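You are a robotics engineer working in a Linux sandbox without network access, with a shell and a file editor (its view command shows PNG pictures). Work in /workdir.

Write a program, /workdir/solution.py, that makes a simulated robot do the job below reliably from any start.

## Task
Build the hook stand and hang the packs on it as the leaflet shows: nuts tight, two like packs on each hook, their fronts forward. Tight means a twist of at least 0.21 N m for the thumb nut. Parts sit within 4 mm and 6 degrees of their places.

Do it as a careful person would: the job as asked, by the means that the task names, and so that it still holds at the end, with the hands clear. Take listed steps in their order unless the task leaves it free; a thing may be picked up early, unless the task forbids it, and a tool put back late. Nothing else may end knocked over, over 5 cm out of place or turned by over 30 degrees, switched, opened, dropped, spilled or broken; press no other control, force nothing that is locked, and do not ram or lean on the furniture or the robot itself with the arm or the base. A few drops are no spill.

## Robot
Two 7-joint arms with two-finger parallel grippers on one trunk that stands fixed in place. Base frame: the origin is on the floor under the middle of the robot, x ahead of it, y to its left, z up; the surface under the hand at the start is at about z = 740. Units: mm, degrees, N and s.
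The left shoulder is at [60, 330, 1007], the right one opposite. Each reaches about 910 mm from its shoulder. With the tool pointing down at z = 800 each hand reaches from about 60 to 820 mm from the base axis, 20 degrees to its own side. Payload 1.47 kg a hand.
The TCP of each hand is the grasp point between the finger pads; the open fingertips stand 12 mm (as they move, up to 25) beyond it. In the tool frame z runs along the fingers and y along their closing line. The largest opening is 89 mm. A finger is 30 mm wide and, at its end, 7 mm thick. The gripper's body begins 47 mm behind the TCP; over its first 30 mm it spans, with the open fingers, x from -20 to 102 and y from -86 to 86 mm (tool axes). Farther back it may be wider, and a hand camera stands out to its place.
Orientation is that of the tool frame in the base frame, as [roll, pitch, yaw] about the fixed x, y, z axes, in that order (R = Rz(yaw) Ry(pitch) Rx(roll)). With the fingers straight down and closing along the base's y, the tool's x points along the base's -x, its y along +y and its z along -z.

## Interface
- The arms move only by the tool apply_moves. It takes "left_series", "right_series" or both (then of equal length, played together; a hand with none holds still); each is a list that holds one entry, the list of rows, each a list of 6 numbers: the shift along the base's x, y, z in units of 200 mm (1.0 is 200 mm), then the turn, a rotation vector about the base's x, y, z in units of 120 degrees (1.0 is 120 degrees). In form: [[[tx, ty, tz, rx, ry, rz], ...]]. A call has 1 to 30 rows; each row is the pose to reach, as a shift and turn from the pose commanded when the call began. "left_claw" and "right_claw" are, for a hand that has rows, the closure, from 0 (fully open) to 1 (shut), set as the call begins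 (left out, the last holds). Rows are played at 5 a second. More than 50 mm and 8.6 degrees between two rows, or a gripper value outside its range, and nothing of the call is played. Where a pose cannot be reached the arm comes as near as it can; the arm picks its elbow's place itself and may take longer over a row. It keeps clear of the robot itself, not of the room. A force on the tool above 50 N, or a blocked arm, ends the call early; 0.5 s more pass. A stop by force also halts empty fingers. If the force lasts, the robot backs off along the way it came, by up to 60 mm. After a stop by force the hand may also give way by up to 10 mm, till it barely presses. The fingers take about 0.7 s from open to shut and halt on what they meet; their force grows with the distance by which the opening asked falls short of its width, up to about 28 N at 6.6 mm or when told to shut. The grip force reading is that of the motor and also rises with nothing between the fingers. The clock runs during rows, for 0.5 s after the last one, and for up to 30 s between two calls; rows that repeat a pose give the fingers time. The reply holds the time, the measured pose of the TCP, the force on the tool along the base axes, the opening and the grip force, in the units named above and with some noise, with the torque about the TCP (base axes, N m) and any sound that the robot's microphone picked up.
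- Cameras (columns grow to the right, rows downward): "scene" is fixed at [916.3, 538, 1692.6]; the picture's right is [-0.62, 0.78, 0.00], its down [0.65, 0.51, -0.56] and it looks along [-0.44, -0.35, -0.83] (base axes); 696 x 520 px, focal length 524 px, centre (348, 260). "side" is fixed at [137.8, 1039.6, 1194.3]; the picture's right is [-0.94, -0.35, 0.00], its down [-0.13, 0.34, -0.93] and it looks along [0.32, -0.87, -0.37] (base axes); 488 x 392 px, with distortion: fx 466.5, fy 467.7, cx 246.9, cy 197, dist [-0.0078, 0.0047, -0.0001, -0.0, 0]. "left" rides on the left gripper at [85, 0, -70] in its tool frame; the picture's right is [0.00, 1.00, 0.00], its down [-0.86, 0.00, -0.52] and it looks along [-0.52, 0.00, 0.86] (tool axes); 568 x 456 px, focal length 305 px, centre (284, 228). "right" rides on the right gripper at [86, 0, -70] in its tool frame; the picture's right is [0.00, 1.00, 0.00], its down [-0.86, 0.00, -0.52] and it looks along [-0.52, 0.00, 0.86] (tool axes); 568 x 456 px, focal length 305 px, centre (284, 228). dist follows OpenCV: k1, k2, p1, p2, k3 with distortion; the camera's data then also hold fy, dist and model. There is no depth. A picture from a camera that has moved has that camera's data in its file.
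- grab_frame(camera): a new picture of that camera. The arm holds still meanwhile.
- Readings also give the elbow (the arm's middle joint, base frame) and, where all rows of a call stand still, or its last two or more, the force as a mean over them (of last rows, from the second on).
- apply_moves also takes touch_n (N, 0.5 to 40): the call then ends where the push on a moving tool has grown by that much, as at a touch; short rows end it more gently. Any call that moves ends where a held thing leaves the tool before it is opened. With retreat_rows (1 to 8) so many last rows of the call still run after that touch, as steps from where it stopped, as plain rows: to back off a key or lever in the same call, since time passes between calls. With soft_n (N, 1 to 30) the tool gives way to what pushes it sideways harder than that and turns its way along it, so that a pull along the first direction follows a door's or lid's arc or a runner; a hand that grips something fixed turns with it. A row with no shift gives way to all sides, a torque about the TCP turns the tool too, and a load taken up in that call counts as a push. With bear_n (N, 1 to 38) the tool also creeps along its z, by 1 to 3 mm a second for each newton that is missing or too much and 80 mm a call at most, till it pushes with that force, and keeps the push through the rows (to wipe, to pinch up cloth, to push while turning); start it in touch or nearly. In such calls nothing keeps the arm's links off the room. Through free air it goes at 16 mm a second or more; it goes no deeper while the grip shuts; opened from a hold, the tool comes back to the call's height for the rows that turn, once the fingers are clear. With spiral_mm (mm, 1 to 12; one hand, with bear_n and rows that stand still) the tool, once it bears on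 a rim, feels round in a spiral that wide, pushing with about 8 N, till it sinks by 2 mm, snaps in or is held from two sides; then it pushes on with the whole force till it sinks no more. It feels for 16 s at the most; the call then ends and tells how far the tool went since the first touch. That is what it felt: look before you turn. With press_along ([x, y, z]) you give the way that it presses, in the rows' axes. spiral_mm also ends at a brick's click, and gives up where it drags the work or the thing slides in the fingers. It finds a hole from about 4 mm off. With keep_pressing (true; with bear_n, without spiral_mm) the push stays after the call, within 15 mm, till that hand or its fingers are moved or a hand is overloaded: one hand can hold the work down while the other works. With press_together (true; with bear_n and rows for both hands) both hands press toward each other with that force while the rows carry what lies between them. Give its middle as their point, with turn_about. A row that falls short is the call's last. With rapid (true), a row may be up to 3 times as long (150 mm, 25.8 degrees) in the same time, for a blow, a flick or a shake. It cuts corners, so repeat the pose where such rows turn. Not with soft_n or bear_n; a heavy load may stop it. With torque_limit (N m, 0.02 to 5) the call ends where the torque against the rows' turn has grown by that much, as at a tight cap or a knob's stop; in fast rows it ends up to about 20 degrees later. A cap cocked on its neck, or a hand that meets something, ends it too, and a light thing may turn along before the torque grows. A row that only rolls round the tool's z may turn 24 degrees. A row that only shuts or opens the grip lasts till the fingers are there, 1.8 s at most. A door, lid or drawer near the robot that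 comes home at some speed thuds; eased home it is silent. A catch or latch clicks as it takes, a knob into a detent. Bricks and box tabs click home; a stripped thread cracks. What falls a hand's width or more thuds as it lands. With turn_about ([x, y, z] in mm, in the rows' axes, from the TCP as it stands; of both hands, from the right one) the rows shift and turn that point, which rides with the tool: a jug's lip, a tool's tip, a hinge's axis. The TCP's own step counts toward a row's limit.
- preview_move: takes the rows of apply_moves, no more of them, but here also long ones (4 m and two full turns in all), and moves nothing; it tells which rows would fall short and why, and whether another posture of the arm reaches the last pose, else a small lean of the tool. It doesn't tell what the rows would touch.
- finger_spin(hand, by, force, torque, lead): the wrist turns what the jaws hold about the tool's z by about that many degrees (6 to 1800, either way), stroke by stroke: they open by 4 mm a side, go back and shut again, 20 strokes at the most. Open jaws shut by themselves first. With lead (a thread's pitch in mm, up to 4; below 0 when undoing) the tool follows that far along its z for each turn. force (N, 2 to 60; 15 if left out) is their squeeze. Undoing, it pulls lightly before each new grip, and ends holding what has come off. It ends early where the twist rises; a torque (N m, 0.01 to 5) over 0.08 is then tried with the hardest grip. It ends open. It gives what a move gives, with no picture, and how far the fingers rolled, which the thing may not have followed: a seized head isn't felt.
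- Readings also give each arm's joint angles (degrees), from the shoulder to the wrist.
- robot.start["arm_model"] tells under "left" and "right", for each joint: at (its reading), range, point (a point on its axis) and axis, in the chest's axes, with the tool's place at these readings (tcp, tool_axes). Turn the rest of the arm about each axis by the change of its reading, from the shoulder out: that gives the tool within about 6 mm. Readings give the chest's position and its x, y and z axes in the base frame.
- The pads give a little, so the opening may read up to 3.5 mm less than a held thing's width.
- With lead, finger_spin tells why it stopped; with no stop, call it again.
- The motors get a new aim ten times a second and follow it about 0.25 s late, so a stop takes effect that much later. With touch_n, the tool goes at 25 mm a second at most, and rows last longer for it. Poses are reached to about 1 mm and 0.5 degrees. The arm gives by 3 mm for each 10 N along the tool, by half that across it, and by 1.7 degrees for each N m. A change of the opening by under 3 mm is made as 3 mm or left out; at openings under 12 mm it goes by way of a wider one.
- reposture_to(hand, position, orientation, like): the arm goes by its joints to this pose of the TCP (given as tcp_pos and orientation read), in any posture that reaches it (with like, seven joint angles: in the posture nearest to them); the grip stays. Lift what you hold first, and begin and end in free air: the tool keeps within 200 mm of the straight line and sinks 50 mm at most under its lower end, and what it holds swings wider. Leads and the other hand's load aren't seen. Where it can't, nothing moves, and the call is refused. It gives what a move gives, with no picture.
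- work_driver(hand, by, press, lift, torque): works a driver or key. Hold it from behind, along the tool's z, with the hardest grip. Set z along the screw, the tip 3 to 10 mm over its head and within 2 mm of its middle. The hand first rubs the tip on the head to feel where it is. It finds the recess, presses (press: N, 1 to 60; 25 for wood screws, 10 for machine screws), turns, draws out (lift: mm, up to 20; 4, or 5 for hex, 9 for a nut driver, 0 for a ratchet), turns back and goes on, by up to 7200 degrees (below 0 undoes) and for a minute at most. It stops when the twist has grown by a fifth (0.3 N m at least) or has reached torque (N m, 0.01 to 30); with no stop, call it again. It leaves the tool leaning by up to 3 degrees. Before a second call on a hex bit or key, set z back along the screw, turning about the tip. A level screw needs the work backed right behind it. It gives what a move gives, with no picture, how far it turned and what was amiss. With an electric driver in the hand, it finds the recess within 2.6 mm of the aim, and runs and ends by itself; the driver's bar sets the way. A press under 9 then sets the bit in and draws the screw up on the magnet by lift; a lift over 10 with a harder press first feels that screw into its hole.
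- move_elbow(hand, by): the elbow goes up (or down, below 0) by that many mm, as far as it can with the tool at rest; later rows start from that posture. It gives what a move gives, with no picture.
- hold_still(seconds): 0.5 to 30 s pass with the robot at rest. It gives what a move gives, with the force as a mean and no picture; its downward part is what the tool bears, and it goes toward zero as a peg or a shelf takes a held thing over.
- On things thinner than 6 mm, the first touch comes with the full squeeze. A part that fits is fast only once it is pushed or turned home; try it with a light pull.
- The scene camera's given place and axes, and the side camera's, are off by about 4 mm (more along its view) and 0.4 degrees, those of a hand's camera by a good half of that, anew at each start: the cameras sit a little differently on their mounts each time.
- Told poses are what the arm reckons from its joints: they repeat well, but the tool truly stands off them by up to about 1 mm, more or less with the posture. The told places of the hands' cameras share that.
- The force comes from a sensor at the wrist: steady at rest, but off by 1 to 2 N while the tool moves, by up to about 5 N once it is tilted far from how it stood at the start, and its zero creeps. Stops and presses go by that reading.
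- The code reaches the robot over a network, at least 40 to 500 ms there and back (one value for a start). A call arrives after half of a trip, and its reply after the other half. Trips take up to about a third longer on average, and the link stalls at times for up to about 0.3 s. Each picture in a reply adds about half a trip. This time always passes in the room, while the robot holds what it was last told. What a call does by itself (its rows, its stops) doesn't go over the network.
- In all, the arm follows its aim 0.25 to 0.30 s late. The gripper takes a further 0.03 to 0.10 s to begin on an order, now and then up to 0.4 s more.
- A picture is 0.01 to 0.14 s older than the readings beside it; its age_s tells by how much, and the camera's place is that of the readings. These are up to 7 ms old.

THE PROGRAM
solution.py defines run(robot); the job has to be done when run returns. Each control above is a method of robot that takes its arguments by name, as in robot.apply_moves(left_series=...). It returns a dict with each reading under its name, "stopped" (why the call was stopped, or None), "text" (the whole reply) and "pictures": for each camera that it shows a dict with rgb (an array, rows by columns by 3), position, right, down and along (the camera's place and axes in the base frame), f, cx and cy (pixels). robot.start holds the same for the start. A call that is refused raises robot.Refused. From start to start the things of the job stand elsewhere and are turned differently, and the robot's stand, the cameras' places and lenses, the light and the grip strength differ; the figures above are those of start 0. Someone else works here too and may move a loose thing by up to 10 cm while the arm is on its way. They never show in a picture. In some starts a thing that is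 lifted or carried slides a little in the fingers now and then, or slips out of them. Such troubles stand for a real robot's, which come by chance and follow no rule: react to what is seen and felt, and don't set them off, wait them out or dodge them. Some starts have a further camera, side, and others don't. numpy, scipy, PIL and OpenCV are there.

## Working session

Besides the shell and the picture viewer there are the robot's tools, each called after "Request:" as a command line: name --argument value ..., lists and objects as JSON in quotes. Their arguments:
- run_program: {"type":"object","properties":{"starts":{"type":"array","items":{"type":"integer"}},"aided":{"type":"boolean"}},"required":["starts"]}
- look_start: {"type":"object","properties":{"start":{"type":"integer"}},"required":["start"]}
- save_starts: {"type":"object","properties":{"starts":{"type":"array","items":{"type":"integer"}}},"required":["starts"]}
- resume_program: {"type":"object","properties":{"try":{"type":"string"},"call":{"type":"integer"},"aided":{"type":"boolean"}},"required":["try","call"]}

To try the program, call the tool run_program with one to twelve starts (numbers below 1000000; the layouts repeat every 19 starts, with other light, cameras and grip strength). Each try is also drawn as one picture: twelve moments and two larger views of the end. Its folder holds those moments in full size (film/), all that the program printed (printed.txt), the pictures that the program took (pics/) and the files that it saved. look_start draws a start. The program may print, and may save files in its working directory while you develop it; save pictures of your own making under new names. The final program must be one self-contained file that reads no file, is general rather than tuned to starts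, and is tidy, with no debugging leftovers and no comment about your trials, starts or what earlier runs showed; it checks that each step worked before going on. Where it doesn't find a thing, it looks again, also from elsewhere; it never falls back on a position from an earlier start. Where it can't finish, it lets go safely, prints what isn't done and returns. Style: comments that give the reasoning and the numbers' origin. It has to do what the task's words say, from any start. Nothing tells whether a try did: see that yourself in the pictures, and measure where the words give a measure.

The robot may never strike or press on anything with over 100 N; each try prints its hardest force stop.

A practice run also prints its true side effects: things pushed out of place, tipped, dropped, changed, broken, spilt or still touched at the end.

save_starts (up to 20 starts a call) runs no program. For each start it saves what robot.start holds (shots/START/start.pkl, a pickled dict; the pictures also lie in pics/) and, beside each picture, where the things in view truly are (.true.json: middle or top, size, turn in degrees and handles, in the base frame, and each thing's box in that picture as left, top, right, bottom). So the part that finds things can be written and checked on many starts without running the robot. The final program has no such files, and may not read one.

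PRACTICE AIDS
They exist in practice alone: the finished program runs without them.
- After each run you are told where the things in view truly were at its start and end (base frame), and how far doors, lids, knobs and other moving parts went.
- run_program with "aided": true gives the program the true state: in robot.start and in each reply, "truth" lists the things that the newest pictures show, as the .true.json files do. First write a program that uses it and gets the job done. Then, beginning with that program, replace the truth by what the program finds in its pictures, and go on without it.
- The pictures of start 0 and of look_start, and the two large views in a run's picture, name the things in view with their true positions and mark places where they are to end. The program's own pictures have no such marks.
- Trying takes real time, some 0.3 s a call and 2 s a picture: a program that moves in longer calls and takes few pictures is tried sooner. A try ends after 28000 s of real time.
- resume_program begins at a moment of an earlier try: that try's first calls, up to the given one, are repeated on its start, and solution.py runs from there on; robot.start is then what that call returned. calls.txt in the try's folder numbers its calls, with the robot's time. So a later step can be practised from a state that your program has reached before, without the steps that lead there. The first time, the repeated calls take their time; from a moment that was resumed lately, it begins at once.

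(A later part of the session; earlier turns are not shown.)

```bash
cd /workdir && sed -n 1,330p src/f_plan.py
```

```text
# ---------------------------------------------------------------- room to move

ROOMY = 15.0                     # clearance on the way; things are known to about 3 mm, and the arm cuts corners a little
SNUG = 1.8                       # least clearance at a grip: 1 mm for the arm and 0.8 for the measurement
SWAY = 2.5                       # a hanging pack may be brushed aside by this much
OVER_ALL = TABLE + 110           # above a standing pack, wherever someone may have put it
OVER_FLAT = TABLE + 45           # above whatever lies flat
FOREARM = 65.0                   # radius of the wrist and the forearm
STEEPEST = 72                    # degrees; if the hand leans more than this, its body meets the table
HOVER = 55.0                     # the hand comes and goes along its fingers for this far


class World:
    """The things on the table, as far as they are known."""

    def __init__(self, things=(), table=None):
        self.things, self.table = list(things), table

    def known(self, *without):
        return [t for t in self.things if t not in without]

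    def bodies(self, *without):
        return [(t.shape, t.T) for t in self.known(*without)]

    def gap(self, shape, poses, without=(), enough=ROOMY):
        """The least distance of a shape, at any of these poses, from the things."""
        for T, thing in itertools.product(poses, self.known(*without)):
            if enough > -3:
                sway = SWAY if thing.slot and thing.shape is PACK else 0
                enough = gap(shape, T, thing.shape, thing.T, enough - sway) + sway
        return enough

    def margin(self, V):
        """The distance of points from the table's top, and from the wall at its far edge."""
        return min(V[:, 2].min() - TABLE, self.table.V[:, 0].max() - V[:, 0].max() if self.table else np.inf)

    def hand_room(self, opening, poses, without=(), enough=ROOMY):
        hand = hand_shape(opening)[0]
        return self.gap(hand, poses, without, min(enough, *(self.margin(carry(T, hand.V)) for T in poses)))

    def caught(self, thing):
        """For a hook whose wire passes through the board's rail: the point where it does, in the hook's frame."""
        wire = np.linspace(WIRE[0], WIRE[1], 30)
        for board in (t for t in self.things if t.shape is BOARD and thing.shape is HOOK):
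            inside = BOARD.solids[1].distance(carry(inv(board.T) @ thing.T, wire)) < -1
            if inside.sum() > 3:
                return tuple(wire[inside].mean(0))
        return None

    def arm_room(self, arm, q):
        points = arm.joints.forward(q)[1]
        P = np.linspace(points[4], points[3], 5)
        return min([P[:, 2].min() - TABLE] + [t.shape.distance(carry(inv(t.T), P)).min() for t in self.things]) - FOREARM

    def clearance(self, arm, T, opening):
        """The room round the hand and its load with the tool at T, and how far they are over the height to travel at."""
        bodies, held = [(hand_shape(opening)[0], T)], []
        if arm.load:
            held.append(arm.load.thing)
            bodies.append((arm.load.thing.shape, T @ inv(arm.load.G)))
        V, floor = np.vstack([carry(S, shape.V) for shape, S in bodies]), OVER_ALL
        if held and len(self.things) == sum(STOCK.values()):
            # A load stays low wherever no tall thing can have been put: one may be moved by 100 mm, and is 60 wide.
            tall = [t.middle[:2] for t in self.known(*held) if t.kind.loose and not t.slot and carry(t.T, t.shape.V)[:, 2].max() > OVER_FLAT - 10]
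            floor = np.where((norm(V[:, None, :2] - np.reshape(tall, (-1, 2))) < 140).any(1), OVER_ALL, OVER_FLAT)
        return min(self.margin(V), *(self.gap(shape, [S], held) for shape, S in bodies)), (V[:, 2] - floor).min()

    def lookout(self, arm, thing, distances, earlier, then=None):
        """A pose from which the camera sees the thing well, and from another side than in the earlier views."""
        k, point = arm.joints, thing.middle
        P = carry(thing.T, thing.shape.hull[::len(thing.shape.hull) // 24])
        held = [arm.load.thing] if arm.load else []
        others = [(t.shape, t.T) for t in self.known(thing, *held) if t.shape not in (BASE, BOARD)]
        here, next_stop = k.polar(arm.aim, arm.q), None if then is None else k.polar(then)
        options = []
        for spin, (back, oblique) in itertools.product(range(0, 360, 20), ((0, 0), (15, 1.0), (-20, 0.7))):
            R = turn(EZ, spin) @ turn(EY, back) @ DOWN
            along = R @ MOUNT[:3, 2]
            # Costs are in seconds of travel. Two views tell the depth well when they are 40 degrees apart.
            alike = sum(0.4 * max(40 - angle(along, point - v.origin), 0) for v in earlier)
            for i, distance in enumerate(distances):
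                T = pose(point - distance * along - R @ MOUNT[:3, 3], R)
                u = k.polar(T)
                travel = k.rows_between(here, u) + (0 if then is None else 0.6 * k.rows_between(u, next_stop))
                options.append((0.2 * travel + oblique + alike + 2.5 * i, T))
        best = np.inf, None
        for cost, T in sorted(options, key=lambda o: o[0]):
            if cost >= best[0]:
                break
            q = k.solve(T, 14)
            if q is None or self.arm_room(arm, q) < 5:
                continue
            room, height = self.clearance(arm, T, arm.opening if held else OPEN)
            if room >= ROOMY and height > -5:
                origin = carry(T, MOUNT[:3, 3])
                hidden = np.any([shape.entry(S, origin, P - origin) < 0.97 for shape, S in others], 0)
                best = min(best, (cost + 12 * np.mean(hidden), T), key=lambda o: o[0])
        return best[1]

    def spots(self, thing, near, shun=()):
        """Free places on the table, well spread, those on the way between the near points first."""
        P = np.array(list(itertools.product(GRID_X[::10], GRID_Y[::10], [TABLE + 5])))
        P = P[self.table.distance(P) < -60]
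        free = np.min([t.shape.distance(carry(inv(t.T), P)) for t in self.known(thing)], 0)
        cost = sum(norm(P - p) for p in near) + 6 * np.maximum(130 - free, 0) + np.maximum(P[:, 0] - 600, 0)
        cost[np.any([free < 45] + [norm(P - p) < 170 for p in shun], 0)] = np.inf
        for _ in range(14):
            p = P[cost.argmin()]
            if np.isfinite(cost.min()):
                yield p[:2]
            cost[norm(P - p) < 100] = np.inf


class Router:
    """Finds a way from where an arm is to a goal. A way is a list of polar poses (see Kinematics.polar)."""

    def __init__(self, world, arm, goal, opening):
        self.world, self.arm, self.joints, self.goal, self.opening = world, arm, arm.joints, goal, opening
        self.a, self.b = arm.joints.polar(arm.aim, arm.q), arm.joints.polar(goal, arm.joints.solve(goal, -1))
        self.ends = [(T[:2, 3], *world.clearance(arm, T, opening)) for T in (arm.aim, goal)]

    def free(self, u):
        T = self.joints.unpolar(u)
        room, height = self.world.clearance(self.arm, T, self.opening)
        # Near the two ends, little more room can be asked for than there is at them.
        near = [(norm(T[:2, 3] - xy), *rest) for xy, *rest in self.ends]
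        if (room < min(ROOMY, *(min(r, 7) + 0.3 * d for d, r, h in near)) - 1.5
                or height < min(0, *(h + 1.5 * max(d - 30, 0) for d, r, h in near)) - 3):
            return False
        q = self.joints.solve(T, -1)
        return q is not None and self.world.arm_room(self.arm, q) > -5

    def stations(self, way, per_row=2):
        """Even steps along a way, less its first pose."""
        return [w for u, v in zip(way, way[1:]) for w in np.linspace(u, v, per_row * int(np.ceil(self.joints.rows_between(u, v))) + 1)[1:]]

    def passable(self, way):
        stations = self.stations(way)
        return all(self.free(u) for first in (2, 0, 1, 3) for u in stations[first::4])

    def low_way(self, aside):
        """The lowest way over a track that bends aside by so much. It climbs as late, and sinks as early, as it can."""
        a, b = (self.joints.unpolar(u)[:3, 3] for u in (self.a, self.b))
        via = np.r_[self.joints.polar(pose((a + b) / 2 + aside * unit(np.cross(EZ, b - a))))[:2], (self.a + self.b)[2:] / 2]
        track = [self.a, via, self.b] if aside else [self.a, self.b]
        way = np.array([self.a] + self.stations([u * (1, 1, 0, 1, 1, 1) for u in track])[:-1] + [self.b])
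        i, j = 0, len(way) - 1
        while j - i > 1:
            z = min(way[i, 2], way[j, 2])
            i, j, n = (i + 1, j, i + 1) if way[i, 2] == z else (i, j - 1, j - 1)
            way[n, 2] = z
            while not self.free(way[n]):
                way[n, 2] += 15
                if way[n, 2] > 1150:
                    return None
        way[:, 2] = ndimage.maximum_filter1d(way[:, 2], 3)
        return [self.a, *way, self.b]

    def risk(self, way):
        """What slips out bounces about as far as it has fallen, and must not get over the table's edge."""
        load = self.arm.load
        poses = [self.joints.unpolar(u) @ inv(load.G) for u in self.stations(way, 1)]
        falls = np.array([lowest(load.thing.shape, T) - TABLE + 15 for T in poses])
        return (np.exp(np.minimum(self.world.table.distance(np.array(poses)[:, :3, 3]) / falls, 1)) + falls / 600).sum()

    def grow(self, tree, target):
        """Extends the nearest of these ways toward the target, as far as it is free."""
        way = min(tree, key=lambda way: self.joints.rows_between(way[-1], target))
        tree.append(way + list(itertools.takewhile(self.free, self.stations([way[-1], target])))[-1:])
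        return tree[-1]

    def explore(self):
        """Ways grown from both ends toward random poses till they meet, with the needless corners left out."""
        random, trees = np.random.default_rng(0), [[[self.a]], [[self.b]]]
        for i in range(300):
            target = self.a + (self.b - self.a) * random.random(3)[[0, 0, 0, 1, 2, 2]] + random.normal(0, (110, 14, 0, 25, 10, 10))
            target[2:4] = random.uniform(min(self.a[2], self.b[2]), 1150), np.clip(target[3], -160, 160)
            if i % 5 > 2:
                target = trees[i % 2][random.integers(len(trees[i % 2]))][-1] + random.normal((-20, 0, 40, 0, 0, 0), (40, 4, 25, 10, 8, 8))
            one = self.grow(trees[i % 2], target)
            other = self.grow(trees[1 - i % 2], one[-1])
            if np.allclose(one[-1], other[-1]):
                way, short = (one + other[-2::-1])[::-1 if i % 2 else 1], [self.a]
                while len(way) > 1:
                    way = way[next((n for n in range(len(way) - 1, 1, -1) if self.passable([way[0], way[n]])), 1):]
                    short.append(way[0])
                yield short
                trees = [[[self.a]], [[self.b]]]

    def ways(self):
        if self.arm.load:
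            yield from sorted(filter(None, map(self.low_way, (0, -80, 80, -170, 170))), key=self.risk)
        for z in np.arange(min(self.a[2], self.b[2]), 1160, 30):
            yield [self.a, *(np.r_[u[:2], max(u[2], z), u[3:]] for u in (self.a, self.b)), self.b]
        yield from self.explore()

    def rows(self):
        """The poses to play, or None. The arm tells whether it gets through them from the posture that it is in."""
        for way in itertools.islice(filter(self.passable, self.ways()), 4):
            poses = [self.arm.aim] + [self.joints.unpolar(u) for u in self.stations(way, 1)[:-1]] + [self.goal]
            steps = np.diff(np.array(poses)[:, :3, 3], axis=0)
            # A repeated row at each corner keeps the lagging arm from cutting it.
            corners = [False] + [norm(unit(s) - unit(t)) * norm(s) > 15 for s, t in zip(steps, steps[1:])] + [False]
            if self.arm.gets_through(poses[1:]):
                return line([T for T, corner in zip(poses, corners) for _ in range(1 + corner)], 49, 8.4)
        return None


# ---------------------------------------------------------------- where parts go

class Slot:
    """A part's place on its mates.

    way: the poses in the mate's frame that the part passes on its way in;
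    slack: how far short of the last one it may come to rest; steepest: how far the tool may lean there.
    """

    def __init__(self, name, kind, colour, mates, way, slack=2.5, steepest=60):
        self.name, self.kind, self.colour, self.mates = name, KINDS[kind], colour, mates
        self.way, self.slack, self.steepest = way, slack, steepest
        self.thing, self.steps, self.troubles, self.misfits = None, 0, 0, 0
        self.fast, self.later = kind != 'nut', []
        for mate in mates:
            mate.later.append(self)

    @property
    def pinned(self):
        """Whether later parts hold this one in."""
        return any(slot.thing for slot in self.later)

    def error(self):
        """How far the part is off its place: mm at its middle, and degrees."""
        T, want = self.thing.T, self.poses()[-1]
        return self.kind.differ(T, want)[0], min(apart(T @ S, want)[1] for S in self.kind.alike)

    def within(self, share=1.0):
        """Whether the part is in this share of the task's 4 mm and 6 degrees."""
        return bool(np.all(np.less(self.error(), (4 * share, 6 * share))))

    def poses(self):
        frame = self.mates[0].thing.T
        if len(self.mates) == 2:
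            # The bar goes on the two studs, wherever the posts' play has left them.
            a, b = (carry(m.thing.T, POST_TOP * EZ) for m in self.mates)
            frame = flat_pose(*((a + b) / 2 - POST_TOP * EZ), heading(b - a))
        # Parts stay upright on a mate that leans: a pack about its hole, the others about their foot.
        pivot = PACK_HOLE * EZ * (self.kind.shape is PACK)
        return [flat_pose(*carry(frame @ P, pivot), yaw_of(frame)) @ pose(R=P[:3, :3]) @ pose(-pivot) for P in self.way]


class Spot:
    """A place on the table to put something down, for another grip or out of the way.

    spare: how far over the table it is let go, where a leaning finger's corner would touch first.
    """

    mates, slack, steepest = [], 5.0, STEEPEST

    def __init__(self, T, spare=0.0):
        self.T, self.spare = T, spare

    def poses(self):
        return [shifted(self.T, 30 * EZ), shifted(self.T, self.spare * EZ)]


def way_down(x, y, *heights):
    return [pose((x, y, z)) for z in heights]


def pack_way(row, lean):
    """The middle of the hole follows the wire, and sinks till the hole's rim lies on it. The pack comes leaning back.

    It hangs with its foot 1.2 degrees back; that and the hook's sag put its middle 1.5 mm behind the hole's aim.
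    """
    on_wire = np.array([0, row - 1.5, np.interp(row - 1.5, WIRE[::-1, 1], WIRE[::-1, 2])])
    holes = [WIRE[2] + (0, -23, 1), WIRE[2] + (0, -4, 1), WIRE[2], WIRE[1], on_wire, on_wire - (HOLE_R - WIRE_R) * EZ]
    leans = -lean * np.array([1, 0.7, 0.6, 0.4, 0, 0]) + (0, 0, 0, 0, 1.2, 1.2)
    return [pose(p, turn(EX, a)) @ pose(-PACK_HOLE * EZ) for p, a in zip(holes, leans)]


def sagged(T):
    """The pose of a hook that bears a pack: it has tipped over the bar's front edge."""
    return turned(T, turn(T[:3, 0], SAG - np.degrees(np.arcsin(T[2, 1]))), carry(T, (0, -7.9, SADDLE_ROOF)))


def leaflet_steps(base):
    """The slots in the leaflet's order: base, posts, bar, nuts, hooks, back row, front row."""
    ground = Slot('base', 'base', 'green', [], [])
    ground.thing, base.slot, base.placed = base, ground, True
    posts = [Slot(f'{side} post', 'post', 'grey', [ground], way_down(x, SOCKET_Y, SOCKET_TOP + 14, PLATE), slack=10)
             for side, x in (('left', -SOCKET_X), ('right', SOCKET_X))]
    # A bar that was lying on its side is brought with the hand level.
    bar = Slot('crossbar', 'bar', 'green', posts, way_down(0, 0, POST_TOP + 14, POST_SHOULDER), slack=5, steepest=90)
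    # The thread takes the nut 5 to 7 mm over the bar; beside the stud it would stop at 11.5.
    nuts = [Slot(post.name.replace('post', 'nut'), 'nut', 'dark', [post], way_down(0, 0, POST_TOP + 14, POST_SHOULDER + BAR_TOP),
                 slack=9.3, steepest=4) for post in posts]
    hooks = [Slot(f'hook {i + 1}', 'hook', 'dark', [bar], way_down(x, 0, BAR_TOP + 17, BAR_TOP - SADDLE_ROOF))
             for i, x in enumerate(HOOK_X)]
    # Where the wires point away from the robot, the arm only reaches round their tips with the hand leaning toward it.
    lean = 16 * max(-base.T[0, 1], 0)
    packs = [Slot(f'{name} {colour} pack', 'pack', colour, [hook], pack_way(row, lean), slack=3.0)
             for name, row in zip(('back', 'front'), ROWS) for colour, hook in zip(COLOURS, hooks)]
    bar.later += nuts
    for back, front in zip(packs, packs[len(hooks):]):
        back.later.append(front)
    return posts + [bar] + nuts + hooks + packs


# ---------------------------------------------------------------- grips

class Grip:
    """A way to hold a thing: G is the tool's pose in its frame."""

    def __init__(self, G, width, cost=0.0):
        self.G, self.width, self.cost = G, width, cost


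class Grips:
    """All ways to hold one kind of thing, and the ways (best first) to lay it on the table between two grips.

    A family of grips is (points between the pads, the closing line, the width, {(offset, reach): cost}, a further cost).
    The fingers come from any side of the closing line; their ends reach so far past the point, and stand off it sideways.
    Only sure grips put a part in its place; makeshift ones get it out of a corner or turn it over.
    """

    def __init__(self, kind, stations, sure, makeshift):
        self.kind, self.stations, self.all, self.sure = kind, stations, [], 0
        for families, step in ((sure, 7.5), (makeshift, 15.0)):
```

```bash
cd /workdir && sed -n 331,640p src/f_plan.py
```

```text
            self.sure = len(self.all)
            for (points, axis, width, holds, extra), a, side in itertools.product(families, np.arange(0, 360, step), (1, -1)):
                y, z = side * axis, turn(axis, a) @ (EY if axis is EZ else -EZ)
                R = np.c_[np.cross(y, z), y, z]
                self.all += [Grip(pose(point + R @ (offset, 0, reach - fingertip(width)), R), width, cost + extra)
                             for point, ((offset, reach), cost) in itertools.product(points, holds.items())]
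        self.along = np.array([g.G[:3, 2] for g in self.all])
        self.corners = np.array([carry(g.G, hand_shape(g.width + 7)[0].V) for g in self.all], np.float32)
        self.costs = np.array([g.cost for g in self.all])
        self.answers = {}

    def leaning(self, T, steepest):
        """For each twin of the pose and each grip, the cost of the hand's lean; inf if it is too steep or in the table."""
        costs = []
        for S in (T @ S for S in self.kind.alike):
            tilt = np.degrees(np.arccos(np.clip(-self.along @ S[2, :3], -1, 1)))
            free = tilt < steepest + 1
            free[free] = (self.corners[free] @ S[2, :3]).min(1) + S[2, 3] > TABLE + SNUG
            costs.append(np.where(free, 0.12 * tilt + 0.001 * tilt ** 2, np.inf))
        return np.array(costs)

    def fits(self, grip):
        """Whether the fingers get there without meeting the rest of the thing."""
        if grip not in self.answers:
            self.answers[grip] = all(gap(hand_shape(grip.width + spare)[0], backed(grip.G, back), self.kind.shape, np.eye(4), 2) > 1.3
                                     for spare, back in ((4, 0), (16, 0), (10, 15), (10, 35)))
        return self.answers[grip]


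def grid(xs, ys, zs):
    return np.array(list(itertools.product(xs, ys, zs)), float)


def central(costs):
    return {(0, reach): cost for reach, cost in costs.items()}


# The pads' ends and corners reach where a leaning hand cannot go deeper. They always cover 4 mm round the point.
BY_THE_TIPS = {(0, 9): 0, (0, 4): 1.5, (10, 9): 1, (-10, 9): 1, (10, 4): 2.5, (-10, 4): 2.5}
# A bar on its ribs falls on its side once it is tipped by over 30 degrees.
TIPPING_OVER = turn(EX, 135)
# Hanging packs are 14 mm apart, so only the fingers' thin last 13 mm may go between them, and hardly open there.
GRIPS = {g.kind: g for g in (
    Grips(KINDS['post'], [lying(EX)],
          [([(0, 0, 110)], EX, 16, central({12: 0}), 0), (grid([0], (-4, 4), (118, 88)), EX, 16, BY_THE_TIPS, 3)],
          [(grid([0], (-4, 4), (8, 35, 62)), EX, 16, BY_THE_TIPS, 6)]),
    Grips(KINDS['bar'], [lying(EZ), lying(EY), TIPPING_OVER, lying(-EZ)],
          [([(0, 0, 10)], EY, 16, central({6.5: 0, 2: 2}), 0), (grid([18.5], (-3, 3), [12.1]), EZ, 24.2, BY_THE_TIPS, 3)],
          [(grid((0, 66), [0], (4, 16)), EY, 16, BY_THE_TIPS, 6), (grid([84.5], (-4, 4), [12.1]), EZ, 24.2, BY_THE_TIPS, 8)]),
    Grips(KINDS['nut'], [lying(EZ), lying(EX), lying(-EZ)],
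          [([(0, 0, 11.5)], EY, 27, central({7: 0, 3: 2.5}), 0)],
          [(grid([0], [0], (8.5, 14.5)), EY, 27, BY_THE_TIPS, 3), ([(0, 0, 9)], EZ, NUT_TOP, BY_THE_TIPS, 8)]),
    Grips(KINDS['hook'], [lying(up) for up in (EZ, EX, -EX, -EY, -EZ)],
          [([(0, 0, 21)], EY, 22.8, central({8.5: 0, 2: 2, -4: 4}), 0), (grid([0], (0, 5.5), [25]), EX, 19.8, central({12: 0, 5: 1, 0: 3}), 3)],
          [(grid((-6, 6), [0], (5, 16, 27.5)), EY, 22.8, BY_THE_TIPS, 5), (grid([0], (-7, 7), [27]), EX, 19.8, BY_THE_TIPS, 5),
           (grid([0], (-10, 10), (5, 15)), EX, 19.8, BY_THE_TIPS, 8)]
          + [([(0, -30, 6.9), (0, -56, 7.8)], axis, 2 * WIRE_R, BY_THE_TIPS, 10) for axis in (EX, EZ)]),
    Grips(KINDS['pack'], [lying(up) for up in (EZ, EY, -EY, EX, -EX)],
          [([(0, -5, 64.5)], EX, 51.8, central({10: 0, 5: 0.5, 3: 3}), 0), ([(0, -9, 64.5)], EX, 51.8, central({5: 1}), 0),
           ([(0, 0, 50)], EX, 51.8, central({5: 3, -4: 5}), 0), ([(0, 0, 45)], EY, 21.8, central({10: 3, 0: 5}), 0)],
          [(grid([0], (-6, 6), (8, 36, 64)), EX, 51.8, BY_THE_TIPS, 6), (grid((-20, 20), [0], (8, 36, 64)), EY, 21.8, BY_THE_TIPS, 6)]))}


class Leg:
    """One arm takes a thing with one grip and brings it to a goal."""

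    def __init__(self, arm, thing, grip, goal, take, give):
        self.arm, self.thing, self.grip, self.goal = arm, thing, grip, goal
        take_cost, self.before, self.wide, self.hover, self.away = take
        give_cost, self.after, self.release = give
        self.cost = grip.cost + take_cost + give_cost + (0 if goal.mates else 0.5 * goal.spare)


def cheapest(legs):
    return min(filter(None, legs), key=lambda leg: leg.cost, default=None)


class Planner:
    """Ways to move one thing. Costs are roughly seconds, with more for leaning, tight or awkward grips."""

    def __init__(self, world, thing, arm_costs, failures):
        self.world, self.thing, self.kind, self.arm_costs, self.failures = world, thing, thing.kind, arm_costs, failures
        self.grips, self.answers = GRIPS[thing.kind], {}

    def once(self, key, work):
        if key not in self.answers:
            self.answers[key] = work()
        return self.answers[key]

    def leaning(self, place):
        """Grips.leaning at a pose or a goal. Slots, and a hook that is caught in the rail, need a sure grip."""
        T, steepest, sure = (place, STEEPEST, False) if isinstance(place, np.ndarray) else (place.poses()[-1], place.steepest, place.mates)
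        if place is self.thing.T and self.world.caught(self.thing):
            steepest, sure = 15, True
        costs = self.once((T[2].round(3).tobytes(), steepest), lambda: self.grips.leaning(T, steepest))
        return np.where(np.arange(costs.shape[1]) < self.grips.sure, costs, np.inf) if sure else costs

    def room(self, opening, poses):
        return self.world.hand_room(opening, poses, [self.thing], 6.0)

    def postures(self, arm, grip, poses, leaning, spares):
        """(cost, twin) for each of the part's like turns in which the hand has room, and the arm reaches all these poses."""
        found = []
        for i in np.flatnonzero(np.isfinite(leaning)):
            cost, tools = leaning[i], [T @ self.kind.alike[i] @ grip.G for T in poses]
            if len(found) < 4 and all(self.once((tools[-1].tobytes(), spare), lambda: self.room(grip.width + spare, tools[-1:])) >= SNUG
                                      for spare in spares):
                for tool in tools:
                    q = arm.joints.solve(tool)
                    if q is None or self.world.arm_room(arm, q) < 0:
                        break
                    cost += (0.12 * max(abs(q[6]) - 135, 0) + 0.004 * abs(q[6]) + 0.15 * max(60 - q[3], 0)) / len(poses)
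                    cost += 5 * sum(a is arm and np.all(np.less(apart(F, tool), (60, 20))) for a, F in self.failures)
                else:
                    found.append((cost, self.kind.alike[i]))
        return sorted(found, key=lambda f: f[0])

    def take(self, arm, grip, T, leaning):
        """(cost, twin, opening, hover distance, the hand's first steps with the thing) for taking it at T, or None."""
        slot = self.thing.slot if T is self.thing.T else None
        for cost, S in self.postures(arm, grip, [T], leaning, (7, 0))[:4]:
            tool = T @ S @ grip.G
            # A part leaves its slot the way it came. A thing under the hooks is drawn out low.
            exits = ([(HOVER, [P[:3, 3] - T[:3, 3] for P in slot.poses()[-2::-1]])] if slot else [(HOVER, [42 * EZ])]
                     + [(130, [8 * EZ, 8 * EZ - far * unit(tool[:3, 2] * (1, 1, 0))]) for far in (60, 130) if tool[2, 2] > -0.95])
            spares = [(6, 0)] if slot and self.kind.shape is PACK else [(16, 0), (10, 1.5), (7, 3)]
            for (hover, away), (spare, tight) in itertools.product(exits, spares):
                out = line([tool] + [shifted(tool, d) for d in away], 15)
                if not (slot or self.once((T.tobytes(), np.round(away).tobytes()), lambda: self.comes_out(T, away))):
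                    continue
                room = min(self.room(grip.width + spare, line([backed(tool, hover + 15), tool], 15)), self.room(grip.width, out))
                if room >= SNUG and all(arm.joints.solve(P, 6) is not None for P in (backed(tool, hover), out[-1])) and self.grips.fits(grip):
                    return cost + tight + 0.8 * (6 - room) + 0.02 * norm(away[-1][:2]), S, grip.width + spare, hover, away
        return None

    def comes_out(self, T, away):
        """Whether the thing is free after these steps, with nothing over it, and meets nothing on the level part of them."""
        steps = [shifted(T, d) for d in away]
        above = [shifted(steps[-1], z * EZ) for z in range(0, 101, 20)]
        return (self.world.gap(self.kind.shape, above, [self.thing], 6) > 2
                and self.world.gap(self.kind.shape, line(steps, 10), [self.thing], 6) > -1)

    def give(self, arm, grip, goal, leaning):
        """(cost, twin, opening) for bringing the thing to the goal and letting go, or None."""
        poses = goal.poses()
        built = [t for t in self.world.things if t.slot and goal.mates] + [self.thing]
        if self.once(goal, lambda: self.world.gap(self.kind.shape, poses, built, 25)) < (2 if goal.mates else 25):
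            return None
        for cost, S in self.postures(arm, grip, [poses[0], poses[-1]], leaning, (0,))[:4]:
            tools = [P @ S @ grip.G for P in poses]
            room = self.room(grip.width, line(tools[::-1], 15) + tools[-1:])
            if room < SNUG or arm.joints.solve(backed(tools[-1], HOVER), 6) is None or not self.grips.fits(grip):
                continue
            for spare, tight in [(4.5, 0.5)] if goal.mates and self.kind.shape is PACK else [(12, 0), (6.5, 0.5)]:
                out = self.room(grip.width + spare, line([backed(tools[-1], HOVER + 15), tools[-1]], 15))
                if min(room, out) >= (SNUG if tight else min(room, 5)):
                    return cost + tight + 0.8 * (6 - min(room, out)), S, grip.width + spare
        return None

    def ask(self, arm, i, place, leaning):
        """take at a pose or give at a goal, worked out once only."""
        question, key = (self.take, place.tobytes()) if isinstance(place, np.ndarray) else (self.give, place)
        return self.once((arm, i, key), lambda: question(arm, self.grips.all[i], place, leaning[:, i]))

    def possible(self, place):
        """Whether any grip takes the thing at this pose, or gives it at this goal."""
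        leaning = self.leaning(place)
        costs = leaning.min(0) + self.grips.costs
        return any(self.ask(arm, i, place, leaning) for i in np.argsort(costs)[:np.isfinite(costs).sum()] for arm in self.arm_costs)

    def leg(self, T, goal):
        """The cheapest leg from the pose T to the goal, or None."""
        here, there, end = self.leaning(T), self.leaning(goal), goal.poses()[-1]
        least = self.grips.costs + here.min(0) + there.min(0)
        arms = [arm for arm in self.arm_costs if self.nearby(arm, T) and self.nearby(arm, end)]
        options = [(least[i] + self.arm_costs[arm], i, arm) for i in np.flatnonzero(np.isfinite(least)) for arm in arms]
        # What will be asked again comes first: the present pose, or else the slot. Any one spot is not worth a long search.
        questions = [(T, here), (goal, there)][::-1 if T is not self.thing.T and goal.mates else 1]
        best, patience = None, np.inf if T is self.thing.T and goal.mates else 40
        for cost, i, arm in sorted(options, key=lambda o: o[0]):
            if patience <= 0 or (best and cost > best.cost - 1):
                break
            if self.ask(arm, i, *questions[0]):
                patience -= 1
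                if self.ask(arm, i, *questions[1]):
                    leg = Leg(arm, self.thing, self.grips.all[i], goal, self.ask(arm, i, T, here), self.ask(arm, i, goal, there))
                    leg.cost += self.arm_costs[arm]
                    best = cheapest([best, leg])
        return best

    @staticmethod
    def nearby(arm, T):
        return norm((T[:3, 3] - arm.joints.shoulder)[:2]) < 960 and arm.side * T[1, 3] > -330

    def spots(self, xy, R):
        """The thing lying at xy in this way, at all headings that differ."""
        for yaw in range(0, 360 // len(self.kind.alike) if abs(R[2, 2]) > 0.99 else 360, 30):
            T = self.kind.resting(turn(EZ, yaw) @ R, xy, TABLE)
            if self.world.table.distance(carry(T, self.kind.shape.V)).max() < -25:
                yield Spot(T)

    def legs_to(self, T, xy, R):
        turning = angle(T[2, :3], R[2]) > 45
        return filter(None, (self.leg(T, Spot(spot.T, spare)) for spot in self.spots(xy, R) for spare in (0, 6)[:1 + turning]))

    def detour(self, slot):
        """A leg to a spot from which the slot can be reached; or else to one from which a better way of lying can."""
        thing, stations = self.thing, self.grips.stations
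        for rank, R in enumerate(stations):
            found = []
            near = [thing.middle, (480, 0, TABLE) if rank else slot.poses()[0][:3, 3]]
            for n, xy in enumerate(itertools.islice(self.world.spots(thing, near), 4 if rank else 12)):
                for first in sorted(self.legs_to(thing.T, xy, R), key=lambda leg: leg.cost)[:3 if rank else 12]:
                    onward = (leg for better in stations[:rank] for leg in self.legs_to(first.goal.T, xy, better))
                    second = first if R is TIPPING_OVER else self.leg(first.goal.T, slot) or next(onward, None)
                    found += [(first.cost + second.cost + n, first)] if second else []
                if found and (n or rank):
                    break
            if found:
                return min(found, key=lambda f: f[0])[1]
        return None

    def first_leg(self, slot):
        """The next leg toward the slot, or None."""
        return (self.leg(self.thing.T, slot) or self.detour(slot)) if self.possible(slot) and self.possible(self.thing.T) else None

    def aside(self, shun):
        """A leg to a free spot away from these points, where the thing lies as well as it can."""
        places = list(itertools.islice(self.world.spots(self.thing, [self.thing.middle], shun), 6))
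        legs = (cheapest(self.legs_to(self.thing.T, xy, R)) for R in self.grips.stations for xy in places)
        return next(filter(None, legs), None)

    def flat_tops(self):
        """Points on the thing's top with 8 mm of level surface round them."""
        span, origin = np.arange(-self.kind.radius, self.kind.radius + 8, 4) - 4, self.thing.middle + 2000 * EZ
        rays = grid(span, span, [-2000])
        P = origin + np.minimum(self.kind.shape.entry(self.thing.T, origin, rays), 2)[:, None] * rays
        z = P[:, 2].reshape(len(span), -1)
        return P[((ndimage.maximum_filter(z, 3) - ndimage.minimum_filter(z, 3) < 3) & (z > TABLE + 10)).ravel()]

    def strokes(self):
        """(cost, shift) for the straight slides that leave more room round the thing for a hand, best first."""
        thing, world = self.thing, self.world

        def cramped(d):
            P = thing.middle + d + np.outer((25, 70, 130), EZ)
            room = np.min([t.shape.distance(carry(inv(t.T), P)) for t in world.known(thing) if t.shape not in (BASE, BOARD)], 0)
            far = min(norm((P[0] - arm.joints.shoulder)[:2]) for arm in self.arm_costs) - 650
            return np.maximum(80 - room, 0).mean() + max(far, 0) + max(world.table.distance(P[0]) + 60, 0)

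        raised = shifted(thing.T, 2 * EZ)
        least = min(world.gap(thing.shape, [raised], [thing]), 1) - 0.7
        shifts = [far * turn(EZ, a)[:, 0] for a in range(0, 360, 15) for far in (30, 60, 110)]
        return sorted(((0.5 * cramped(d) + 0.02 * norm(d), d) for d in shifts if cramped(d) < cramped(0 * EZ) - 5
                       and world.gap(thing.shape, line([raised, shifted(raised, d)], 8), [thing]) > least), key=lambda s: s[0])

    def drag(self):
        """A leg in which the shut fingertips press on the thing and draw it into the open; they need less room than a grip."""
        thing, tops, strokes, best = self.thing, self.flat_tops(), self.strokes(), None
        if not (len(tops) and strokes):
            return None
        corners = grid((-15, 15), (-7, 7), [fingertip(0)])
        for tilt, bearing, roll, bold in itertools.product((0, 15, 30, 45, 60, 70), range(0, 360, 20), range(0, 360, 45), (0, 0.5, 2)):
            R = turn(EZ, bearing) @ turn(EY, tilt) @ tool_axes(roll)
            # The hand comes from this bearing. It presses on the middle if it can, and else on the near edge.
            toward = tops - thing.middle
            point = tops[np.argmin(norm(toward[:, :2]) - bold * toward @ turn(EZ, bearing)[:, 0] * 2)]
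            heights = corners @ R[2]
            tool = pose(point - R @ corners[heights < heights.min() + 1].mean(0), R)
            over, cost = shifted(tool, 12 * EZ), 0.12 * tilt + 0.1 * norm((point - thing.middle)[:2])
            coming = line([backed(over, 130), over], 15)
            if (best and cost + strokes[0][0] > best.cost - 1) or self.room(0, [tool]) < 3 or self.world.hand_room(0, coming[::-1], (), 4) < 3:
                continue
            for arm, (more, d) in itertools.product(self.arm_costs, strokes[:20]):
                total, ends = cost + more + self.arm_costs[arm], [coming[0], tool, shifted(tool, d), shifted(coming[4], d)]
                total += 5 * sum(a is arm and np.all(np.less(apart(F, tool), (60, 20))) for a, F in self.failures)
                if (best is None or total < best.cost) and all(self.reaches(arm, T) for T in ends) and self.room(0, line(ends[1:], 12)) >= 3:
                    best = Leg(arm, thing, Grip(inv(thing.T) @ tool, 0), Spot(shifted(thing.T, d)), (total, np.eye(4), 0, 115, [d]), (0, np.eye(4), 0))
        return best

    def reaches(self, arm, T):
        q = self.once((arm, T.tobytes()), lambda: arm.joints.solve(T, 6))
        return q is not None and self.world.arm_room(arm, q) > 0

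    def lay_down(self, arm):
        """A leg to a free spot for the thing as the arm now holds it."""
        grip = Grip(arm.load.G, arm.load.width)
        self.grips.answers[grip] = True
        for xy in self.world.spots(self.thing, [self.thing.middle]):
            legs = []
            for rank, R in enumerate(self.grips.stations):
                for spot in self.spots(xy, R):
                    tilts = np.array([angle((spot.T @ S @ grip.G)[:3, 2], -EZ) for S in self.kind.alike])
                    give = self.give(arm, grip, spot, np.where(tilts < STEEPEST, 0.12 * tilts + 6 * rank, np.inf))
                    legs += [Leg(arm, self.thing, grip, spot, (0,) * 5, give)] if give else []
            if legs:
                return cheapest(legs)
        return None
```

```bash
cd /workdir && cat src/g_scout.py
```

```text
# ---------------------------------------------------------------- getting about, and keeping track of the things

# x, y and spin of the left hand, high over its half of the table; the right one mirrors them.
# The camera looks along the spin, so each place is seen from several sides.
SURVEY = ((330, 170, 0), (560, 170, 10), (650, 350, 80), (400, 370, 90), (670, 370, 180),
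          (450, 420, 180), (400, 470, 270), (680, 370, 270), (620, 100, 270), (400, 100, 270))
SURVEY_Z = 1050                  # the easel's top is at 1015
CLOSE, WIDE = (190, 240, 300), (300, 360)
FOUND = 0.22                     # a true match has a quality over 0.3, a false one under 0.2
SEEN = 0.35                      # the share of a shape's edges is over 0.5 where it is, and under 0.3 where not
SEATED = (3, 3, 2, 2, 2, 4)      # how a part may sit off its slot
SETTLED = (1, 1, 1, 0.1, 0.1, 0.4)


def close_shape(thing):
    return NEAR_HOOK if thing.shape is HOOK else thing.shape


class Scout:
    """Moves one arm at a time, while the other is parked, and keeps the world true to the pictures."""

    def __init__(self, robot):
        self.arms = [Arm(robot, 'left'), Arm(robot, 'right')]
        self.world, self.active, self.lost, self.base, self.slots = World(), None, [], None, []

    def wake(self):
        """Brings both arms from any posture into the one that the routes are planned for."""
        for arm in self.arms:
            arm.move(shifted(arm.aim, (min(0, 500 - arm.aim[0, 3]), 0, max(0, 1080 - arm.aim[2, 3]))), pace=45)
        waiting = [arm for arm in self.arms if not arm.reposture(arm.parking)]
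        if not all(arm.reposture(arm.parking) for arm in waiting):
            raise Trouble('an arm cannot leave its first posture')

    def park(self):
        if self.active:
            self.go(self.active, self.active.parking, OPEN)
            self.active = None

    def go(self, arm, goal, opening=None):
        if arm is not self.active:
            self.park()
            self.active = arm
        if opening is not None and abs(opening - arm.opening) < 1.5:
            opening = None
        at_once = opening is not None and self.world.hand_room(opening, [arm.aim]) > 6
        if arm.joints.solve(goal, 4) is None:
            raise Trouble(f'the {arm.name} arm does not reach there')
        for attempt in range(3):
            rows = Router(self.world, arm, goal, max(opening, arm.opening) if at_once else arm.opening).rows()
            if rows and arm.follow(rows, opening if at_once else None):
                break
            if rows and arm.stopped:
                raise Trouble(f'the {arm.name} arm met something on its way')
            if attempt == 2 or (attempt == 1 and not rows):
                raise Trouble(f'the {arm.name} arm finds no way')
            if attempt == 1 or not rows:
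                self.unwind(arm)
        if opening is not None and not at_once:
            arm.grip(opening)

    def unwind(self, arm):
        """Rises into free air and takes the usual posture again."""
        u = arm.joints.polar(arm.aim, arm.q)
        usual = arm.joints.unpolar(np.r_[450, u[1], 1120, np.clip(u[3], -130, 130), 0, 0])
        rows = Router(self.world, arm, usual, arm.opening).rows()
        if rows:
            arm.follow(line([arm.aim, *rows], 25, 4.3))
        if self.world.clearance(arm, arm.aim, arm.opening)[1] > 150:
            arm.reposture(usual)

    def look_at(self, arm, thing, distances=CLOSE, count=2, then=None, earlier=()):
        views = list(earlier)
        for i in range(count):
            T = self.world.lookout(arm, thing, distances, views, then if i == count - 1 else None)
            if T is None:
                raise Trouble(f'the {arm.name} arm cannot look at the {thing}')
            self.go(arm, T, None if arm.load else OPEN)
            views.append(arm.look())
        return views

    # ---- finding

    def survey(self, offset=0):
        """Pictures of the whole table. A later survey takes them from other places."""
        views = []
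        for arm in sorted(self.arms, key=lambda a: a is not self.active):
            for x, y, spin in SURVEY:
                T = pose((x - offset, arm.side * (y + offset), SURVEY_Z), tool_axes(arm.side * (spin - offset / 2)))
                if arm.joints.solve(T, 6) is not None:
                    self.go(arm, T, OPEN)
                    views.append(arm.look())
            if arm.camera.table is None:
                arm.camera.table = table_colour([v for v in views if v.camera is arm.camera])
        if self.world.table is None:
            self.world.table = table_outline(views)
        return views

    def all(self, name):
        return [t for t in self.world.things if t.kind.name == name]

    def missing(self, name, colour):
        return STOCK[name, colour] - sum(t.colour == colour for t in self.all(name))

    def on_table(self, point, colour):
        """A pack may lie with its light end over the edge. The edge itself looks like a dark or grey thing."""
        return self.world.table.distance(point) < (25 if colour in COLOURS else -6)

    def in_the_open(self, point):
        return all(t.shape.distance(carry(inv(t.T), point)) > 0 for t in self.world.things if t.shape in (EASEL, PACK))

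    def by_the_stand(self, point):
        return BASE.distance(carry(inv(self.base.T), point)) < 60

    def find_base(self, views):
        """The base comes first: its edges tell how the cameras sit on the hands, and only then do the pictures agree."""
        for _, base in find(['base'], 'green', views, [], lambda p: self.on_table(p, 'green')):
            if all(self.calibrated(arm, base, views) for arm in self.arms):
                self.base = base
                self.world.things.append(base)
                return

    def waiting(self, kind, colour):
        """The first empty slot for such a part, if its mates are there."""
        slots = [s for s in self.slots if s.kind is kind and s.colour == colour and not s.thing]
        return [s for s in slots[:1] if all(m.thing for m in s.mates)]

    def claim(self, thing):
        """A part that is on the way into its slot, upright, counts as being in it."""
        for slot in self.waiting(thing.kind, thing.colour):
            if not thing.slot and tilt_of(thing.T) < 30 and min(thing.kind.differ(thing.T, P)[0] for P in line(slot.poses(), 3)) < 12:
                thing.slot, thing.placed, slot.thing = slot, False, thing

    def take_stock(self, views, anyhow=0):
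        """Seeks whatever is missing in these pictures: on the ground, and then, once there is one, on the stand."""
        things = self.world.things
        floors = [0] + [ON_STAND for bar in self.all('bar') if bar.slot]
        for floor, (name, colour) in itertools.product(floors, STOCK):
            if self.missing(name, colour) == 0:
                continue
            # Hooks and nuts have one colour, so each dark place is tried as both. Posts come in the board's holders.
            names = ['hook', 'nut'] if colour == 'dark' else [name]
            seeds = [t.T @ pose((x, 0, BOARD_TOP)) for t in self.all('board') for x in (-HOLDER_X, HOLDER_X) if name == 'post']
            seeds += [P for slot in self.waiting(KINDS[name], colour) for P in line(slot.poses(), 12)]
            where = self.by_the_stand if floor else lambda p: self.on_table(p, colour) and self.in_the_open(p)
            for quality, thing in find(names, colour, views, list(things), where, floor, anyhow, () if floor else seeds):
                new = all(norm(t.middle - thing.middle) > 16 for t in things if t.kind.loose)
                if quality > FOUND and new and self.on_table(thing.middle, colour) and self.missing(thing.kind.name, colour):
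                    if name == 'base':
                        self.shift_stand(thing.T)
                    things.append(self.base if name == 'base' else thing)
                    self.claim(thing)
        self.lost = [t for t in self.lost if self.missing(t.kind.name, t.colour)]

    def lose(self, thing):
        print(f'The {thing} is not where it was.')
        self.world.things.remove(thing)
        self.lost.append(thing)
        if thing.slot and thing.kind.loose:
            thing.slot.thing = None

    def shift_stand(self, T):
        """What is built on the base has gone along with it."""
        for part in self.world.known(self.base):
            if part.slot:
                part.T, part.seen_by = T @ inv(self.base.T) @ part.T, None
        self.base.T = T

    def search(self, thing):
        """Looks round where a lost thing was last, or where it would fall: twice from nearby, then over the whole table."""
        if thing.kind.loose:
            thing.T = shifted(thing.T, (TABLE + 40 - thing.middle[2]) * EZ)
        arm, views = self.viewer(thing), []
        for distances in (WIDE, CLOSE[1:]):
            views = self.look_at(arm, thing, distances, 3, earlier=views)
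            self.watch(views)
            self.take_stock(views, 300)
            if thing not in self.lost:
                return
        self.take_stock(self.survey(30), 300)
        self.lost = [t for t in self.lost if t is not thing]

    def other(self, arm):
        return self.arms[arm is self.arms[0]]

    def viewer(self, thing):
        """The arm at work, unless the thing is far over on the other's side."""
        arm = self.active or self.arms[0]
        return arm if arm.side * thing.middle[1] > -150 and self.world.lookout(arm, thing, WIDE, []) is not None else self.other(arm)

    def watch(self, views, *without):
        """Checks the loose things that the pictures show well. Tells whether they all are where they were."""
        gone = []
        for thing in self.world.known(*without):
            if thing.kind.loose and not thing.slot:
                others, P = self.world.bodies(thing), carry(thing.T, thing.shape.hull[::20])
                good = [v for v in views if norm(v.origin - thing.middle) < 330 and v.sees(P, others, 15).mean() > 0.7]
                if good and fit(thing.shape, thing.T, good, SEATED, others, COARSE[2:])[1] < 0.7 * SEEN:
                    gone.append(thing)
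        for thing in gone:
            self.lose(thing)
        return not gone

    # ---- measuring

    def calibrated(self, arm, base, views):
        """Fits an arm's camera, and the base, to those of the pictures that show the base. Tells whether they agree."""
        others, before = self.world.bodies(base), arm.camera.mount
        views = [v for v in views if v.camera is arm.camera and len(v.edge_points(BASE, base.T, others)) > 80]
        T, share = calibrate(arm.camera, views, base.T, others) if len(views) > 2 else (None, 0)
        if share > 0.6:
            base.T = T
        else:
            arm.camera.mount = before
        return share > 0.6

    def tune(self, arm, earlier):
        """Improves the calibration with close pictures. Earlier ones only help if the base has not been moved since."""
        views, before = self.look_at(arm, self.base, (250, 300), 4), self.base.T
        self.locate(self.base, views)
        if not self.calibrated(arm, self.base, views + (earlier if max(apart(before, self.base.T)) < 3 else [])):
            raise Trouble(f'the {arm.name} camera could not be calibrated')
        self.base.seen_by, arm.camera.tuned = arm, True

    def refit(self, thing, views):
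        views = [views[i] for i in best_views(views, thing.middle, thing.kind.radius, self.world.bodies(thing), 6)]
        if views:
            T, share = settle(thing.kind, thing.T, views, self.world.known(thing), COARSE[2:])
            thing.T = T if share > SEEN else thing.T

    def locate(self, thing, views):
        """Finds a thing that is on the table in close pictures, however it has been turned."""
        known = self.world.known(thing)
        # The base's edges are enough to know it by, and its label may be hidden.
        T, quality = settle(thing.kind, thing.T, views, known, COARSE) if thing is self.base else (None, 0)
        if quality < 0.6:
            maps = [evidence(v, thing.colour, known) for v in views]
            for anyhow in (0, 300) if thing.kind.loose else (0,):
                T, quality = match(thing.kind, thing.colour, thing.middle[:2], views, maps, known, floor_of(thing.kind, thing.T), anyhow, [thing.T])
                if quality > 1.8 * FOUND:
                    break
        if quality < FOUND:
            self.lose(thing)
            raise Trouble(f'the {thing} has to be sought')
        if thing is self.base and max(apart(T, thing.T)) > 2:
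            self.shift_stand(T)
        thing.T = T

    def examine(self, arm, thing, then=None):
        """Measures a thing from close by with the arm that is to work on it."""
        distances, slot = (240, 300) if thing.shape in (BASE, BAR) else CLOSE, thing.slot
        views = self.look_at(arm, thing, distances, then=then)
        if not (slot and thing.kind.loose):
            self.locate(thing, views)
        elif not (self.judge(slot, views) and thing.placed):
            # A bad verdict is checked from other sides. The whole stand may have been shifted, too.
            self.examine(arm, self.base)
            views = self.look_at(arm, thing, distances, earlier=views)
            if not (self.judge(slot, views) or slot.pinned):
                self.lose(thing)
                raise Trouble(f'the {slot.name} is not to be seen in its place')
        thing.seen_by = arm
        self.watch(views, thing)

    def remeasure(self, thing, views):
        """Corrects a part that has been measured before. Tells whether nothing speaks against its being there."""
        shape, others = close_shape(thing), self.world.bodies(thing)
        if sum(len(v.edge_points(shape, thing.T, others)) for v in views) < 30:
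            return True
        T, share = fit(shape, thing.T, views, SETTLED if thing.slot else (2, 2, 0.3, 0.3, 0.3, 2), others, COARSE[2:])
        there = share > SEEN and thing.kind.differ(T, thing.T)[0] < 3.5
        thing.T = T if there else thing.T
        return there

    def judge(self, slot, views):
        """Measures the part in a slot, and decides whether it sits as it should. Tells whether it is seen at all."""
        thing = slot.thing
        for mate in slot.mates:
            self.remeasure(mate.thing, views)
        want, others = slot.poses()[-1], self.world.bodies(thing)
        T, share = fit(close_shape(thing), thing.T, views, SEATED, others, COARSE[2:])
        if share < 1.6 * SEEN:
            # It may be turned, and anywhere on its way in that its like does not take up.
            way = [want] + ([] if slot.pinned else line(slot.poses()[::-1], 5))
            fits = [fit(close_shape(thing), P @ pose(R=turn(EZ, a)), views, SEATED, others) for P in way for a in (0, -12, 12, -28, 28)]
            likes = [t.T for t in self.world.known(thing) if t.kind is thing.kind]
            fits = [f for f in fits if f[1] > share + 0.1 and all(thing.kind.differ(f[0], S)[0] > 16 for S in likes)]
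            T, share = max(fits, key=lambda f: f[1], default=(T, share))
        if share < SEEN:
            return False
        # The front of a pack can only be told while no other one shades it.
        if thing.shape is PACK and not slot.pinned and marks_seen(thing.kind, T, thing.colour, views, others) < -0.4:
            T = T @ pose(R=turn(EZ, 180))
        thing.T = min((T @ S for S in thing.kind.alike), key=lambda S: apart(S, want)[1])
        # A new part must leave some of the tolerance for the measuring. One that others hold in has to stay as it is.
        strict = not thing.placed and slot.misfits < 2
        thing.placed = slot.pinned or (slot.fast and slot.within(0.75 if strict else 1 if slot.misfits < 4 else 2.5))
        print('The {} sits {:.1f} mm and {:.1f} degrees off its place.'.format(slot.name, *slot.error()))
        return True
```

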